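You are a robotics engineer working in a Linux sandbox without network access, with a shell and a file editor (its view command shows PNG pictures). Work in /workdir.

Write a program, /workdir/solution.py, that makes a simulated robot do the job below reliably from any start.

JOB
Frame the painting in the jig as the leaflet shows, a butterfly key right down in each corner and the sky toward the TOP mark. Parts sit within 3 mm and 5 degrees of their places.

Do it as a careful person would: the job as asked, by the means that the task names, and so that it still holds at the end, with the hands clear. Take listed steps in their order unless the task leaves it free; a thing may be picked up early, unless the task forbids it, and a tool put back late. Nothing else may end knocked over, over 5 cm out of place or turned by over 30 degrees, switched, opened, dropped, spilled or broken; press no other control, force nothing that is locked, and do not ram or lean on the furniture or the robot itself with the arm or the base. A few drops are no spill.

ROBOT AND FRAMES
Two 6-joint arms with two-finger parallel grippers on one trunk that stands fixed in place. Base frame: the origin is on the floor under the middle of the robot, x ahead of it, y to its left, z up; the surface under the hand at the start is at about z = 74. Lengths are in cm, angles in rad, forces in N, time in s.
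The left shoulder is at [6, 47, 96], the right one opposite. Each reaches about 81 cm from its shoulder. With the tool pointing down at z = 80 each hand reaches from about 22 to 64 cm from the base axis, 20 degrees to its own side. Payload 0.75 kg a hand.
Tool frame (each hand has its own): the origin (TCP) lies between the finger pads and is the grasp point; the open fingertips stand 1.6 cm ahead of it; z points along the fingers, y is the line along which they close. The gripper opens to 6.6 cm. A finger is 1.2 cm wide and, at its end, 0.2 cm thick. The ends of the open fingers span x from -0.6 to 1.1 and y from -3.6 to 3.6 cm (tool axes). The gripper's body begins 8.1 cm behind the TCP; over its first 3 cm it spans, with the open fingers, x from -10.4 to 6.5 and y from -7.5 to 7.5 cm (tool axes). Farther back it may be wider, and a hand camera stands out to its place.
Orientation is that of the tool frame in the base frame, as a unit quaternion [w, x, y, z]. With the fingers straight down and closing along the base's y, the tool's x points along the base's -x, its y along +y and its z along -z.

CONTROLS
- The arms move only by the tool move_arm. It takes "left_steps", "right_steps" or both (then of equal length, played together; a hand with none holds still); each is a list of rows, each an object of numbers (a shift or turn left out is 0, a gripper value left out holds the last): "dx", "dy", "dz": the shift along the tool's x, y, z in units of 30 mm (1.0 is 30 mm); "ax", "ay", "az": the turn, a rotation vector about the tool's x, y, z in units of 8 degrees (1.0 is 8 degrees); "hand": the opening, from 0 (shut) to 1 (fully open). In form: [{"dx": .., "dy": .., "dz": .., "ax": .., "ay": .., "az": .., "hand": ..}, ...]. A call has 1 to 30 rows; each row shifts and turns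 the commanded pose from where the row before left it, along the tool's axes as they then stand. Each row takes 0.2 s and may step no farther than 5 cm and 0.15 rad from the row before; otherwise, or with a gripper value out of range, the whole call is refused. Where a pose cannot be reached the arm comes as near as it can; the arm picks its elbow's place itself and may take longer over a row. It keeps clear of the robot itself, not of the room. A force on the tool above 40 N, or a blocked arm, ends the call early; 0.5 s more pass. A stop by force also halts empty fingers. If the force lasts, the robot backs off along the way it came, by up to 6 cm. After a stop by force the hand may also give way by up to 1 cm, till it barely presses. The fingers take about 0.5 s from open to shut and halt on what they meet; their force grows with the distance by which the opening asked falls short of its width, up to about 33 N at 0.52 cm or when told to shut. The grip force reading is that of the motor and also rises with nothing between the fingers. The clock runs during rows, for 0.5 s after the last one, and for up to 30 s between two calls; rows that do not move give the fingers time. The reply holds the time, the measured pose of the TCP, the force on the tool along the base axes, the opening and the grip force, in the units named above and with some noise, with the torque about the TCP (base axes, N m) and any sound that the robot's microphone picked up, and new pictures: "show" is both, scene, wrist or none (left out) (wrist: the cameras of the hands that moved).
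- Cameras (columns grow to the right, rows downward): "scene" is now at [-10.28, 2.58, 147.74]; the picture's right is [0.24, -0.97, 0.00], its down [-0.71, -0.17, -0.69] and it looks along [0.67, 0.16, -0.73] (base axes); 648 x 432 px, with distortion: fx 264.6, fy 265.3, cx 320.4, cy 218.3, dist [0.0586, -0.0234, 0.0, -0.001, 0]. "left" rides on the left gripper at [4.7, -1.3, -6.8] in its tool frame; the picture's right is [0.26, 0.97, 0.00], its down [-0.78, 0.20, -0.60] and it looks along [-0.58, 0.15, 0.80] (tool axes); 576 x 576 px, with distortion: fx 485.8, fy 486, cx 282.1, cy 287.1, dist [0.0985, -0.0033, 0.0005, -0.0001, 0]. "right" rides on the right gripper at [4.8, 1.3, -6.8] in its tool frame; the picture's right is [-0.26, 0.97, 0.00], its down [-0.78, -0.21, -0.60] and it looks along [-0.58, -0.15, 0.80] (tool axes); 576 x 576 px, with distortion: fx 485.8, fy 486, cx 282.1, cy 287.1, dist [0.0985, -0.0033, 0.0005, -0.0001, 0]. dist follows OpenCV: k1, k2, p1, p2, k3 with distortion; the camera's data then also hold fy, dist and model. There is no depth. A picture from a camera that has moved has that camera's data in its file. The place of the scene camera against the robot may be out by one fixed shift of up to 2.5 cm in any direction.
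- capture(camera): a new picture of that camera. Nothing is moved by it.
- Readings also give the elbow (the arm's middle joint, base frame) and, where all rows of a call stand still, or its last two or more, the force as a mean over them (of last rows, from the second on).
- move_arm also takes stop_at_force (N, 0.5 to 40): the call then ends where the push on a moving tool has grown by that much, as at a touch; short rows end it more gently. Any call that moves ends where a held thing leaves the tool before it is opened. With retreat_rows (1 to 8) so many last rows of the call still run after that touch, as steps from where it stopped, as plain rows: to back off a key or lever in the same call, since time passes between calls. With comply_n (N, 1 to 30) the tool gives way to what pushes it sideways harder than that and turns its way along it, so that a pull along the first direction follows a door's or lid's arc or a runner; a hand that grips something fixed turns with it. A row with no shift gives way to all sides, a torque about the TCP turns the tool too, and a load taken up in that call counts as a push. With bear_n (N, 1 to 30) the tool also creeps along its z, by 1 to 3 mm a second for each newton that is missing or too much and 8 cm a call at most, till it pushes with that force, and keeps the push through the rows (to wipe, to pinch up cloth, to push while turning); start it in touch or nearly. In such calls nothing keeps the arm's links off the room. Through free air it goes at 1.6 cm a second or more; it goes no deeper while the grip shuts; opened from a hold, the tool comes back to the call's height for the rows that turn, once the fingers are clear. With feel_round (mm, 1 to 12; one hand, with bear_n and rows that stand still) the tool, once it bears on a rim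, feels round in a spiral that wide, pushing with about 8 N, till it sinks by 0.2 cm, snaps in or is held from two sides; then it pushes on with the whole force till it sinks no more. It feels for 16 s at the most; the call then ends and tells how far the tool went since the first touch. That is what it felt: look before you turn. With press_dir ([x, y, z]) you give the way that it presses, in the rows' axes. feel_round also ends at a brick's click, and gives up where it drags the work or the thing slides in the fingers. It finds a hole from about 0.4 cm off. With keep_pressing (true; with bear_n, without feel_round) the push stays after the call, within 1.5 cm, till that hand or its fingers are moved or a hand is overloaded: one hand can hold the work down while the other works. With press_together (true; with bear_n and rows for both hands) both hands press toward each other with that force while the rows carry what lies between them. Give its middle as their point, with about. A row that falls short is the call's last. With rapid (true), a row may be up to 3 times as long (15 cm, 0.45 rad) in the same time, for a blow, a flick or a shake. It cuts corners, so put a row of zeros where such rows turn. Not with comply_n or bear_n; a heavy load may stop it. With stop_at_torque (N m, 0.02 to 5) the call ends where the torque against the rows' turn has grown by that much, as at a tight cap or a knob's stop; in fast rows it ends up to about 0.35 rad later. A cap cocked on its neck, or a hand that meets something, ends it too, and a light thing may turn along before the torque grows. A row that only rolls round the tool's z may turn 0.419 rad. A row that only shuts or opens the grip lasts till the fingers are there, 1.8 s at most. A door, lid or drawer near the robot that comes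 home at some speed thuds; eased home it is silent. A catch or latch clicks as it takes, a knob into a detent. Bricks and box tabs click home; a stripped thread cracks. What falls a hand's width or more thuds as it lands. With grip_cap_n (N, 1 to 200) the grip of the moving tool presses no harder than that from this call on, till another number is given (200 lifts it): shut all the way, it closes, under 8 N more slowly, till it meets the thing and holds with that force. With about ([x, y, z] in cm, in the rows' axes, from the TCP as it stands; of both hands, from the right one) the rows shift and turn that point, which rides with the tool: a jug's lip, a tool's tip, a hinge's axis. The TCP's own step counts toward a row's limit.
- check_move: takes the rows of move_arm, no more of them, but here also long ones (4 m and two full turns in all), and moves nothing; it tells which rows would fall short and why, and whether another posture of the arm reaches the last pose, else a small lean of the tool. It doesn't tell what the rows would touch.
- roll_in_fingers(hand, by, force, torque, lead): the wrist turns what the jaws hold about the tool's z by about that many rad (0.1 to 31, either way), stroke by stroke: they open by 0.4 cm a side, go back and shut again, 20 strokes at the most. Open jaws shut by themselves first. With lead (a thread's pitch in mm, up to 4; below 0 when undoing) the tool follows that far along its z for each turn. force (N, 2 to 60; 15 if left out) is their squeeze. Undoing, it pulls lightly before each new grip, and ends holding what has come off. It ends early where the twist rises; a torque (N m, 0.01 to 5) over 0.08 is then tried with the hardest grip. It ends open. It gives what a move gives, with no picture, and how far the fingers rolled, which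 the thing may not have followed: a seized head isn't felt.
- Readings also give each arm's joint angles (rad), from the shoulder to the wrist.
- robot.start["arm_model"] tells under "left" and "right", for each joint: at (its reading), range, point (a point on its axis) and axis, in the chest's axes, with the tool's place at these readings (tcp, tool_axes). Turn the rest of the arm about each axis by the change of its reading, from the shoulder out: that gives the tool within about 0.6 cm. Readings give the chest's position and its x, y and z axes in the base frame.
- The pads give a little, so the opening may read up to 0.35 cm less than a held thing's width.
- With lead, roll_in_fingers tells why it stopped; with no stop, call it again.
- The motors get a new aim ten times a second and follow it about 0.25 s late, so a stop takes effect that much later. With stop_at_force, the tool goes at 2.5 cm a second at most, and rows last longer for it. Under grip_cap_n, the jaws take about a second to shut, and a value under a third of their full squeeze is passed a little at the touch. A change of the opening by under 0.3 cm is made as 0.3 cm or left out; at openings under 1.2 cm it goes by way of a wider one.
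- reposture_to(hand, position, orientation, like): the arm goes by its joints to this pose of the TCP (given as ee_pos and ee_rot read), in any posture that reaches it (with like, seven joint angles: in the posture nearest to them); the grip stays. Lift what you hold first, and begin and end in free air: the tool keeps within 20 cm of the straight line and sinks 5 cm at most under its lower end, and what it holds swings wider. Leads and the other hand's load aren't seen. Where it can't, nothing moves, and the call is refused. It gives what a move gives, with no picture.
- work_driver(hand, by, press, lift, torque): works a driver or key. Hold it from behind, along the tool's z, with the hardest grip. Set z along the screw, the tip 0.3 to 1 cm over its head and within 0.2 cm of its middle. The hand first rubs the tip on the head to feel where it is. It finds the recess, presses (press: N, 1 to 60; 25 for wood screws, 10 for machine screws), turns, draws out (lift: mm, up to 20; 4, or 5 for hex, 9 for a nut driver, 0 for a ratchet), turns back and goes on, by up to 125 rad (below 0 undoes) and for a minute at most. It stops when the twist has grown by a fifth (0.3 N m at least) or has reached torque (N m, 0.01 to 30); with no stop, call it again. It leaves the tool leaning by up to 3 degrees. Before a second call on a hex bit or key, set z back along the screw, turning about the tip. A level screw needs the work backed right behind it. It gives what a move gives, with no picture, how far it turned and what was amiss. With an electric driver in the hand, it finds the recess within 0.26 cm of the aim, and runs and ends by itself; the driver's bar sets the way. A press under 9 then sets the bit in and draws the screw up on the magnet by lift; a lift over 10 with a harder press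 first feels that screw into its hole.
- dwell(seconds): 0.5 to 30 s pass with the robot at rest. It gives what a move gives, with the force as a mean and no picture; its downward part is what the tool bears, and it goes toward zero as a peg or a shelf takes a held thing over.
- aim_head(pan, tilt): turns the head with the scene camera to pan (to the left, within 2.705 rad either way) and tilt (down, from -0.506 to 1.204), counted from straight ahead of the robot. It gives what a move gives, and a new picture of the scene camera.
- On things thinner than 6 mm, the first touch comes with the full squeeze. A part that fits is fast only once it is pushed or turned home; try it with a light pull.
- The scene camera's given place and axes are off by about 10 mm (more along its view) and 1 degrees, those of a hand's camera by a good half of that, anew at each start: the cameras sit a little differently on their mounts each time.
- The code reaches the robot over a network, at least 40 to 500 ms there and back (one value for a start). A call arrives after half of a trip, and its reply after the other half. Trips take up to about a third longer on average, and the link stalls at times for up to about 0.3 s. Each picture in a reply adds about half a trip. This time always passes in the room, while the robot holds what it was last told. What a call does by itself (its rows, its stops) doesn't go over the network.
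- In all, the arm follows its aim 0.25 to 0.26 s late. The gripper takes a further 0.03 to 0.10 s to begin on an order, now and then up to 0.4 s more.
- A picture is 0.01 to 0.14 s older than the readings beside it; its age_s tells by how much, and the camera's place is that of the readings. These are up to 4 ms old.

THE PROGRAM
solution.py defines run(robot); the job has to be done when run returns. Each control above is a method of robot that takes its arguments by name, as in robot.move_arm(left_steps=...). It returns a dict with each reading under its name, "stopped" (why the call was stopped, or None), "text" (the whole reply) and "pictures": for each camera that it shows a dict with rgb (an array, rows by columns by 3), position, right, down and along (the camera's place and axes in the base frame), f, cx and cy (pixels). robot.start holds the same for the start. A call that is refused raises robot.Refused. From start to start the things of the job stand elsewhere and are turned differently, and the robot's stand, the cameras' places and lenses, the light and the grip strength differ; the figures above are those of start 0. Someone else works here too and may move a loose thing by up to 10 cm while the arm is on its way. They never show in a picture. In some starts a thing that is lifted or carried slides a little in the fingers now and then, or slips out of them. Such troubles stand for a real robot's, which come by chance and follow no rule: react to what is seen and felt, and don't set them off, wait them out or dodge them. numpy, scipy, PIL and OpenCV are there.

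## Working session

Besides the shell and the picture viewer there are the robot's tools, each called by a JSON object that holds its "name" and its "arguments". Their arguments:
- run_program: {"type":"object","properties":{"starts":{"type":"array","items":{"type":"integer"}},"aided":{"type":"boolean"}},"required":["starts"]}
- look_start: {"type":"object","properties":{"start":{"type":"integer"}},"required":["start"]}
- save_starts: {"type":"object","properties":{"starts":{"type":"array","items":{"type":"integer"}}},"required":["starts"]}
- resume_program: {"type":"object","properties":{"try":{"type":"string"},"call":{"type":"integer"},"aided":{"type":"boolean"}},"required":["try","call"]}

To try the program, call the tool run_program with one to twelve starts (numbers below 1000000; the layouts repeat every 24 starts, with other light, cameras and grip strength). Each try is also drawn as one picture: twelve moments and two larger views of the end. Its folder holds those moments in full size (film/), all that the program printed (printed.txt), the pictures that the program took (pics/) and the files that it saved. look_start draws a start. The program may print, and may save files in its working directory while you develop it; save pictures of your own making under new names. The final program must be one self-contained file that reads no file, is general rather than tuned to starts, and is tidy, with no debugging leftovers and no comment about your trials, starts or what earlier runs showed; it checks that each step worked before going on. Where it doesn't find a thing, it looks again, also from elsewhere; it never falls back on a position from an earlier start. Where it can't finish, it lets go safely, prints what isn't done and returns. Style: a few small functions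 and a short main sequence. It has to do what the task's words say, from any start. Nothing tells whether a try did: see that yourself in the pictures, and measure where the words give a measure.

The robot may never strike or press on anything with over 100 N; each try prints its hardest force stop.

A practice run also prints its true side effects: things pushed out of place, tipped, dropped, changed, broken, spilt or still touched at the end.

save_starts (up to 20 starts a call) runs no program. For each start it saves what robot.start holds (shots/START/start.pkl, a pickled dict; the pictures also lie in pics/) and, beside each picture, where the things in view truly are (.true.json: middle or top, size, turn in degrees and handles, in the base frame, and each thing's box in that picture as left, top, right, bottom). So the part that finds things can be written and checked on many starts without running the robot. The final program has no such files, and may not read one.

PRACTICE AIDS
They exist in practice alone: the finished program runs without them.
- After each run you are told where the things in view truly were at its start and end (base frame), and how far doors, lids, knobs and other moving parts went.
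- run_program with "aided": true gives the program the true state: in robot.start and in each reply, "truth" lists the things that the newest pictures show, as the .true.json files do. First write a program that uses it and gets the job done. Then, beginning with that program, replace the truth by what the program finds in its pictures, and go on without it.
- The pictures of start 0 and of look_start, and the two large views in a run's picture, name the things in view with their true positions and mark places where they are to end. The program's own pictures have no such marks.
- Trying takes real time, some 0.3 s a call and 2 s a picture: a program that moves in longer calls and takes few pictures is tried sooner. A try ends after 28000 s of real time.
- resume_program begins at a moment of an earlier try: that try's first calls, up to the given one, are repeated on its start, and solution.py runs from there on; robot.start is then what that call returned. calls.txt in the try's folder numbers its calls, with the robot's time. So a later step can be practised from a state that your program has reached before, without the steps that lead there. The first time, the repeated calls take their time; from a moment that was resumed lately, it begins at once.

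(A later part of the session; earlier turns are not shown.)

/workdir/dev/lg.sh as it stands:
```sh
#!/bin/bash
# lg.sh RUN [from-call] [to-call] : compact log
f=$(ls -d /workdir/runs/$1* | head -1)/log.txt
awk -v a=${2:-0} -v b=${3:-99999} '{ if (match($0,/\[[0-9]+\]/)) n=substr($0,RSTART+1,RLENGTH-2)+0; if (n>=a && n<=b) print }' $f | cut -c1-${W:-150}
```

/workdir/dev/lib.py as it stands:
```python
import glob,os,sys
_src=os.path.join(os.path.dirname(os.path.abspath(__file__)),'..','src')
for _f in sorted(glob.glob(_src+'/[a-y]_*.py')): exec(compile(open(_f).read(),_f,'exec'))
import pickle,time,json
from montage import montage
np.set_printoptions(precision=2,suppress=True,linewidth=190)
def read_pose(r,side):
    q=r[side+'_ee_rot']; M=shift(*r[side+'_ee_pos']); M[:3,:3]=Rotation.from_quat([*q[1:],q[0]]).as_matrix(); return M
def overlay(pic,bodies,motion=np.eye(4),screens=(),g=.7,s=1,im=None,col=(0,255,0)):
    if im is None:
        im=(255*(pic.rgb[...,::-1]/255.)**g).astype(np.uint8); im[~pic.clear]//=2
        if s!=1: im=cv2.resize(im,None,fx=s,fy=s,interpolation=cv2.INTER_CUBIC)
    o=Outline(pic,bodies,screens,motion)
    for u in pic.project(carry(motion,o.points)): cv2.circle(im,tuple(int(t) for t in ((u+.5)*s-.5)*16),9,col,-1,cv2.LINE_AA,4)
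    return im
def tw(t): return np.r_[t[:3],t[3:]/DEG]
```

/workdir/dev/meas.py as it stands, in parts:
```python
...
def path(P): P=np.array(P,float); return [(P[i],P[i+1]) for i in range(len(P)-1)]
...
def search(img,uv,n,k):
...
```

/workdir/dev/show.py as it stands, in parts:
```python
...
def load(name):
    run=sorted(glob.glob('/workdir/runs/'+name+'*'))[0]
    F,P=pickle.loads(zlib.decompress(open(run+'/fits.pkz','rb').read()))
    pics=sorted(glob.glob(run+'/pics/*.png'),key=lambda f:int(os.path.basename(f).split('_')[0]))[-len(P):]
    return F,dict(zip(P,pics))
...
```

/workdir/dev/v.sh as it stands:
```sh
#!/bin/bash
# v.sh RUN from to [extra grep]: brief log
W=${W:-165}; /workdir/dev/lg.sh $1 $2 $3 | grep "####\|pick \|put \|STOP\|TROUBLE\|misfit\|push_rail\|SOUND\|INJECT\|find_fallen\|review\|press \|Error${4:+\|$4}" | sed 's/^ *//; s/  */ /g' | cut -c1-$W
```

View /workdir/dev/m.png

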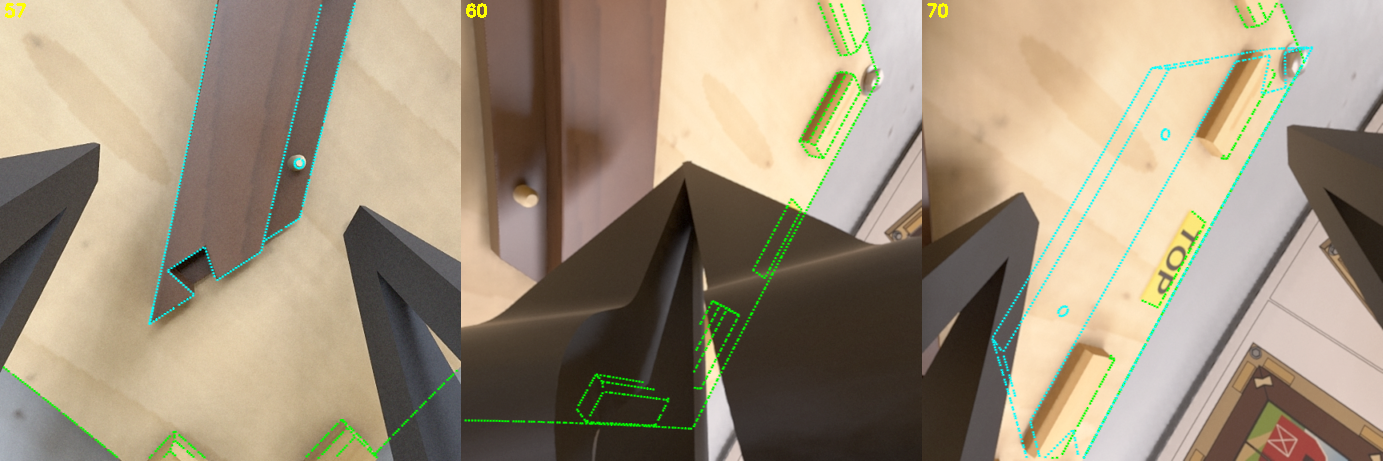

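```bash
cd /workdir && export W=160; n=$(grep -m1 "does not sit" runs/031_start68/log.txt | sed 's/.*\[\([0-9]*\)\].*/\1/'); dev/v.sh 031_start68 $((n-48)) $((n+14)) "=fingers_to 0.00\|=on r 0\|=on l 0" | tail -17; echo 62;  dev/v.sh 031_start62 300 640 "=fingers_to 0.00 -> [^0]" | grep -v "misfit\|fingers" | tail -24 | cut -c1-140
```

```text
[499] =on r 0.0 off [0.28 0.26 1.03] [ 0.7 -0.6 0.2] F[-8. -6. 22.]
[499] TROUBLE the key does not go in
[499] #### fill top right key t=1133 real=1159
[500] put table (59.00 -18.00 74.00 y180.0 t0.0)
[509] =on r 0.0 off [-0.02 0.09 -0.08] [ 0.3 0.2 -0.1] F[-4. -3. 5.]
[511] review_rails 
[514] =misfit [ 0.35 -0.05] off (0.31 -0.08 -0.08 y-0.2 t0.4) [([57.2, -1.7, 76.1], 90.0, 0)]
[514] TROUBLE the top rail does not sit right
[514] #### fill top rail t=1164 real=1190
[514] =misfit [0.35 0. ] off (0.31 -0.08 0.00 y-0.2 t0.0) [([57.2, -1.7, 76.1], 90.0, 0)]
[514] pick right rail (61.82 -2.07 75.20 y90.1 t0.0) tilt -29 x -1.2 w 4.4
[522] =on r 0.0 off [0.09 0.04 0.02] [-0.3 -0.1 0.1] F[-8. -5. 1.]
[523] =fingers_to 0.00 -> 2.94
[525] TROUBLE the grip on the rail failed
[525] #### fill top rail t=1189 real=1206
[525] =misfit [0.26 0.54] off (0.22 0.13 0.15 y-0.0 t4.8) [([57.2, -1.7, 76.1], 90.0, 0)]
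[525] pick right rail (61.60 -2.16 75.35 y90.3 t4.8) tilt -34 x -1.2 w 4.4
62
[328] pick right key (57.50 -25.84 74.00 y-150.0 t0.0) tilt 20 x -0.1 w 1.0
[344] put top right key (56.72 -10.48 75.80 y-135.2 t0.0)
[421] TROUBLE the key does not go in
[421] #### fill top right key t=900 real=955
[422] put table (35.00 16.00 74.00 y-150.0 t0.0)
[423] TROUBLE the right hand cannot reach there
[423] #### fill top right key t=903 real=965
[423] put table (31.00 -4.00 74.00 y105.0 t0.0)
[435] review_rails 
[447] pick right key (30.89 -4.06 74.00 y104.5 t0.0) tilt 20 x 0.1 w 1.0
[463] put top right key (56.54 -10.46 75.80 y44.8 t0.0)
[510] press 18 [ 56.71 -10.34 77.6 ]
[524] STOP stopped in row 8 (right hand): the force on the tool passed its limit at 40 N (the readings are from after the stop); the command
[525] TROUBLE the right arm was stopped: stopped in row 8 (right hand): the force on the tool passed its limit at 40 N (the readings are fro
[525] #### fill top right key t=1111 real=1163
[525] press 18 [ 56.67 -10.29 77.6 ]
[543] #### fill top left key t=1142 real=1187
[551] pick right key (62.86 -21.78 74.00 y79.4 t0.0) tilt -24 x -0.0 w 2.2
[569] put table (31.00 -14.00 74.00 y-90.0 t0.0)
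[581] pick left key (31.07 -13.87 74.00 y-89.3 t0.0) tilt 28 x 0.2 w 1.0
[599] put top left key (56.61 4.85 75.80 y-45.0 t0.0)
[631] TROUBLE the key does not go in
[631] #### fill top left key t=1350 real=1353
[632] put table (57.00 12.00 74.00 y-75.0 t0.0)
```

```bash
cd /workdir && export W=175; dev/v.sh 031_start62 586 720 "=fingers_to 0.00 -> [^0]\|=on l 0\|=line_up\|=inspect" | grep -v "put table\|####" | cut -c1-175 | head -32; python3 - <<'E'
import sys; sys.path.insert(0,'dev')
from show import *
F,files=load('031_start62'); print([c for c in sorted(files) if 598<c<700])
E
```

```text
[595] =on l 0.0 off [-0.08 -0.08 -0.09] [ 0.2 -0.1 -0.2] F[-4. 8. 1.]
[598] =fingers_to 0.00 -> 1.03
[599] put top left key (56.61 4.85 75.80 y-45.0 t0.0)
[608] =line_up (56.65 4.79 77.14 y-45.3 t0.6) truth [([57.8, 5.8, 77.9], -45.0, 1)]
[609] =on l 0.0 off [ 0.08 -0.18 0.55] [-0.9 -1.1 0.3] F[-1. 2. 7.]
[617] =line_up (56.64 4.70 77.21 y-46.2 t0.7) truth [([57.8, 5.7, 78.0], -46.0, 1)]
[618] =on l 0.0 off [ 0.2 -0.19 0.63] [-0.9 -0.4 -0.5] F[ 0. -0. 6.]
[626] =line_up (56.69 4.73 77.17 y-45.7 t0.8) truth [([57.9, 5.6, 78.0], -45.0, 1)]
[627] =on l 0.0 off [ 0.09 -0.09 0.63] [ 0.5 -0.4 -0.2] F[-4. 5. 9.]
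[630] =line_up (56.66 4.73 77.24 y-45.5 t1.2) truth [([57.9, 5.7, 78.0], -45.0, 1)]
[631] =on l 0.0 off [-0.03 0.03 0.31] [ 0.7 0.5 -0.3] F[-8. 5. 8.]
[631] TROUBLE the key does not go in
[643] =line_up (57.08 11.87 74.97 y-74.8 t0.9) truth [([58.3, 12.9, 75.7], -75.0, 1)]
[644] =on l 0.0 off [ 0.12 -0.14 0.07] [-0.3 -0.2 -0.1] F[-6. 3. 5.]
[646] review_rails 
[650] =misfit [0.13 0.02] off (0.06 -0.10 -0.00 y0.1 t0.8) [([43.2, -2.0, 76.1], -90.0, 0)]
[651] =misfit [ 0.27 -0.22] off (-0.01 -0.26 -0.25 y-0.1 t2.4) [([50.3, 5.0, 76.1], 180.0, 0)]
[651] pick left key (57.12 11.86 74.00 y-75.1 t0.0) tilt 28 x 0.2 w 1.0
[664] =on l 0.0 off [0.06 0.1 0.03] [-0. -0.2 0.2] F[-7. 4. 2.]
[668] put top left key (56.71 4.55 75.80 y-45.1 t0.0)
[674] INJECT (56.98 4.75 79.76 y-44.5 t1.3)
[674] TROUBLE the key was let slip
[676] find_fallen key [56.97 4.74 80.56]
[684] =find_fallen [] | truth [([57.6, 5.4, 77.5], -51.0, 45)]
[689] =inspect k[64.5 -6.8] b?[ 48. -32.4] s?[ 40. -22.8] k?[ 75.4 -37.2] k?[64.6 33. ]
[689] =inspect k[64.5 -6.8] b?[ 48. -32.4] s?[ 40. -22.8] k?[64.6 33. ]
[689] =inspect k[64.5 -6.8] b?[ 48. -32.4] s?[ 40. -22.8]
[691] =inspect k[64.5 -6.8] b?[ 48. -32.4] s?[ 40. -22.8]
[691] =inspect k[64.5 -6.8] b?[ 48. -32.4] s?[ 40. -22.8]
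[693] =inspect k[64.5 -6.8] b?[ 48. -32.4] s?[ 40. -22.8]
[695] =inspect k[64.5 -6.8] b?[ 48. -32.4] s?[ 40. -22.8]
[697] =inspect k[64.5 -6.8] b?[ 48. -32.4] s?[ 40. -22.8]
[600, 602, 604, 608, 612, 617, 623, 626, 630, 633, 635, 637, 640, 643, 648, 650, 651, 653, 656, 663, 669, 671, 678, 681, 684, 687, 689, 691, 693, 695, 697]
```

```bash
cd /workdir && cat > dev/t_keys.py <<'E'
import re,sys,glob
for f in sorted(sum((glob.glob('/workdir/runs/%s*/log.txt'%p) for p in sys.argv[1:]),[])):
    pick=None; cur=None; out=[]
    for l in open(f):
        m=re.search(r'pick (\w)\w+ key .* tilt (-?\d+) x .* w (\S+)',l)
        if m: pick='%s%s%s'%(m[1],'E' if float(m[3])>2 else 'W',m[2])
        if '] put ' in l:
            m=re.search(r'\[(\d+)\] put (\w)\w+ (\w)\w+ key',l); cur=m and ['%s%s@%s %s:'%(m[2],m[3],m[1],pick)]
            if cur: out.append(cur)
        if '] press' in l or '] pick' in l: cur=None
        m=re.search(r'=on \w 0.0 off \[ *(\S+) +(\S+) +(\S+) *\]',l)
        if m and cur: cur.append('%.2f'%float(m[3]))
    if out: print(f.split('/')[-2],' | '.join(' '.join(c) for c in out))
E
python3 dev/t_keys.py 025 026 028; python3 dev/show.py 031_start62 608 630 678 o=K c=150 w=K s=1.4
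```

```text
026_start7 tr@203 rE-10: -0.12 | tl@239 rE28: -0.18 | br@279 rW-10: -0.02
028_start37 tr@215 rW-18: -0.33 | tl@269 lW20: -0.04 | br@325 rW-10: -0.16 | bl@368 rW-18: 0.35 0.41 -0.54
028_start38 tr@196 rW-18: -0.16 | tl@277 lW-30: 0.29 0.32 0.38 0.34 0.38 0.34
028_start41 tr@210 rW10: 0.15 | tl@271 lW10: -0.21 | br@317 rE-10: 0.57 0.01 | bl@392 lW-10: -0.04
028_start47 tr@251 rW-30: | tl@363 lW-35: 0.11 | br@425 rW-10: -0.16
```

View /workdir/dev/m.png

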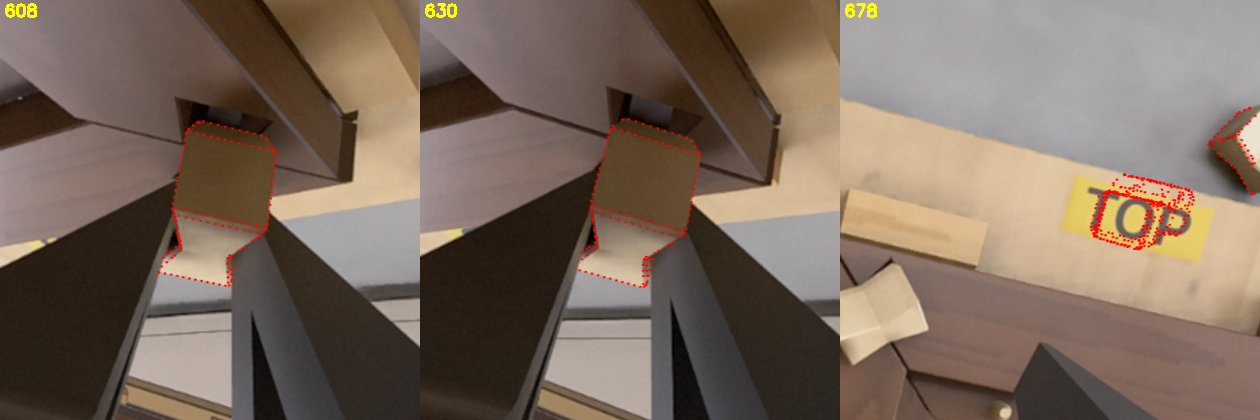

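```bash
cd /workdir && python3 dev/show.py 031_start62 604 678 o=R cols=2 s=1.1; W=130 dev/lg.sh 031_start62 600 630 | grep "=align R " | sed 's/^ *//' | sed -n '3,4p;7,8p;15,16p;31,32p'; W=130 dev/lg.sh 031_start62 678 678 | grep "is_new\|check_part" | sed 's/^ *//' | head -12
```

```text
[602] =align R pic602 s0.64 n304 d[ 0.02 -0.08  0.  ] r[0.  0.  0.1]
[602] =align R pic602 s0.67 n150 d[-0.05 -0.03  0.  ] r[0.  0.  0.1]
[604] =align R pic604 s0.60 n277 d[-0.02  0.    0.  ] r[ 0.   0.  -0.1]
[604] =align R pic604 s0.65 n188 d[0.   0.03 0.  ] r[ 0.   0.  -0.1]
[612] =align R pic612 s0.79 n190 d[-0.01 -0.02  0.  ] r[ 0.   0.  -0.1]
[612] =align R pic612 s0.69 n189 d[0.01 0.   0.  ] r[ 0.   0.  -0.1]
[630] =align R pic630 s0.72 n205 d[ 0.01 -0.12  0.  ] r[0.  0.  0.2]
[630] =align R pic630 s0.69 n195 d[ 0.05 -0.02  0.  ] r[ 0.  0. -0.]
[678] =is_new_part False s0.48 n84 clear -0.60
[678] =check_part False (60.85 -2.99 76.25 y136.2 t115.5) mid [60.9  -2.27 75.91] []
[678] =is_new_part False s0.48 n80 clear -0.60
[678] =check_part False (60.24 7.44 75.67 y-155.0 t72.8) mid [61.01  7.38 75.91] [([57.6, 5.4, 77.5], -51.0, 45)]
[678] =is_new_part False s0.73 n57 clear -0.01
[678] =check_part False (62.96 -5.40 74.31 y125.5 t60.2) mid [63.56 -5.76 74.71] [([65.0, -5.5, 74.6], -121.0, 90)]
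[678] =is_new_part False s0.48 n114 clear -0.59
[678] =check_part False (60.93 -1.40 75.21 y98.5 t29.3) mid [60.68 -1.7  75.91] []
[678] =check_part False (61.68 -4.67 75.16 y97.1 t21.0) mid [61.4  -4.61 75.91] [([65.0, -5.5, 74.6], -121.0, 90)]
```

View /workdir/dev/m.png

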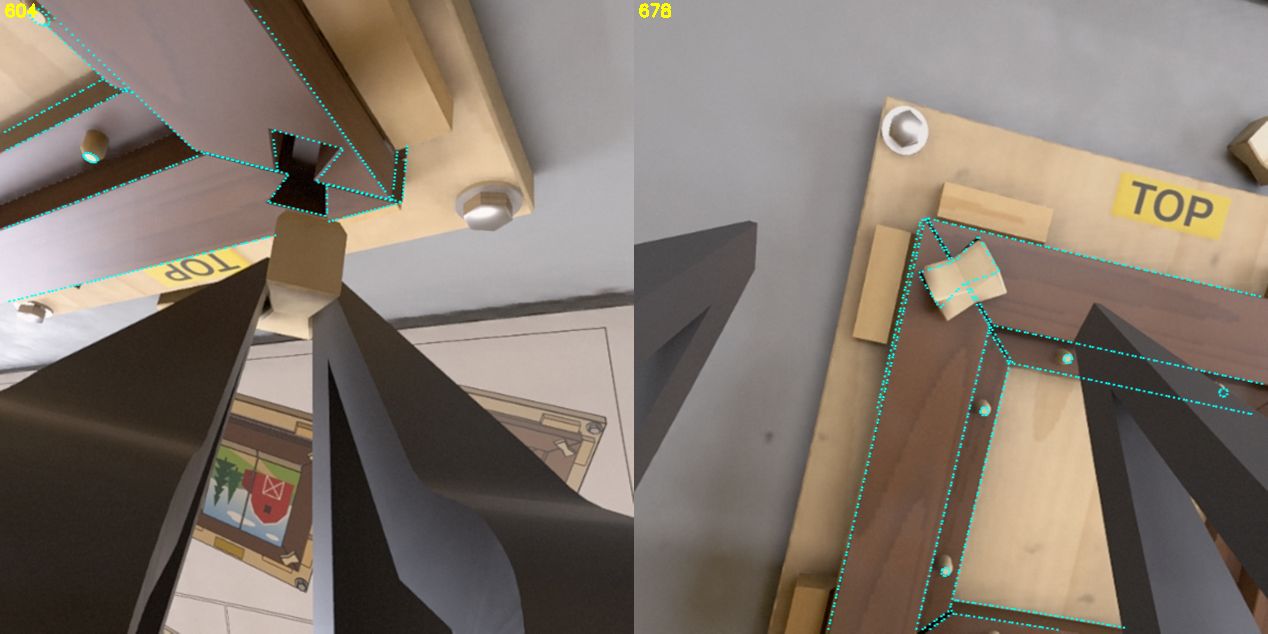

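```bash
cd /workdir && python3 - <<'E'
import sys; sys.path.insert(0,'dev')
from show import *
S=[]
for r in ('028_start41','028_start37','028_start47','031_start62','031_start68'):
    F,files=load(r)
    for f in F:
        if ''.join(n for n,_ in f[3])=='R' and len(f[5])==3 and abs(f[3][0][1][2,3]-75.2)<.01 and abs(norm(f[5][0,:3])-.12)<.001: S.append((f[6][1],f[6][2],r,f[0]))
for lo,hi in ((0,60),(60,100),(100,200),(200,999)):
    s=sorted(x for x in S if lo<=x[1]<hi); print(lo,len(s),[('%.2f'%x[0],x[2][-2:],x[3]) for x in s[:4]],np.percentile([x[0] for x in s],[5,50]) if s else '')
E
W=130 dev/lg.sh 031_start62 650 651 | grep "=align R " | sed 's/^ *//' | tail -4
```

```text
0 260 [('0.00', '37', 453), ('0.00', '37', 461), ('0.00', '37', 479), ('0.00', '37', 479)] [0.   0.76]
60 165 [('0.19', '41', 103), ('0.32', '41', 190), ('0.38', '41', 185), ('0.39', '41', 174)] [0.5  0.73]
100 451 [('0.43', '37', 377), ('0.43', '37', 380), ('0.47', '37', 401), ('0.47', '68', 366)] [0.55 0.67]
200 292 [('0.44', '68', 551), ('0.47', '68', 519), ('0.48', '68', 637), ('0.48', '68', 604)] [0.51 0.67]
[651] =align R pic651 s0.88 n152 d[ 0.   -0.01  0.  ] r[ 0.   0.  -0.1]
[651] =align R pic651 s0.73 n489 d[ 0.02 -0.02  0.  ] r[ 0.   0.  -0.1]
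[651] =align R pic651 s0.69 n322 d[-0. -0.  0.] r[ 0.  0. -0.]
[651] =align R pic651 s0.84 n264 d[-0.05  0.22 -0.25] r[2.4 0.1 0.1]
```

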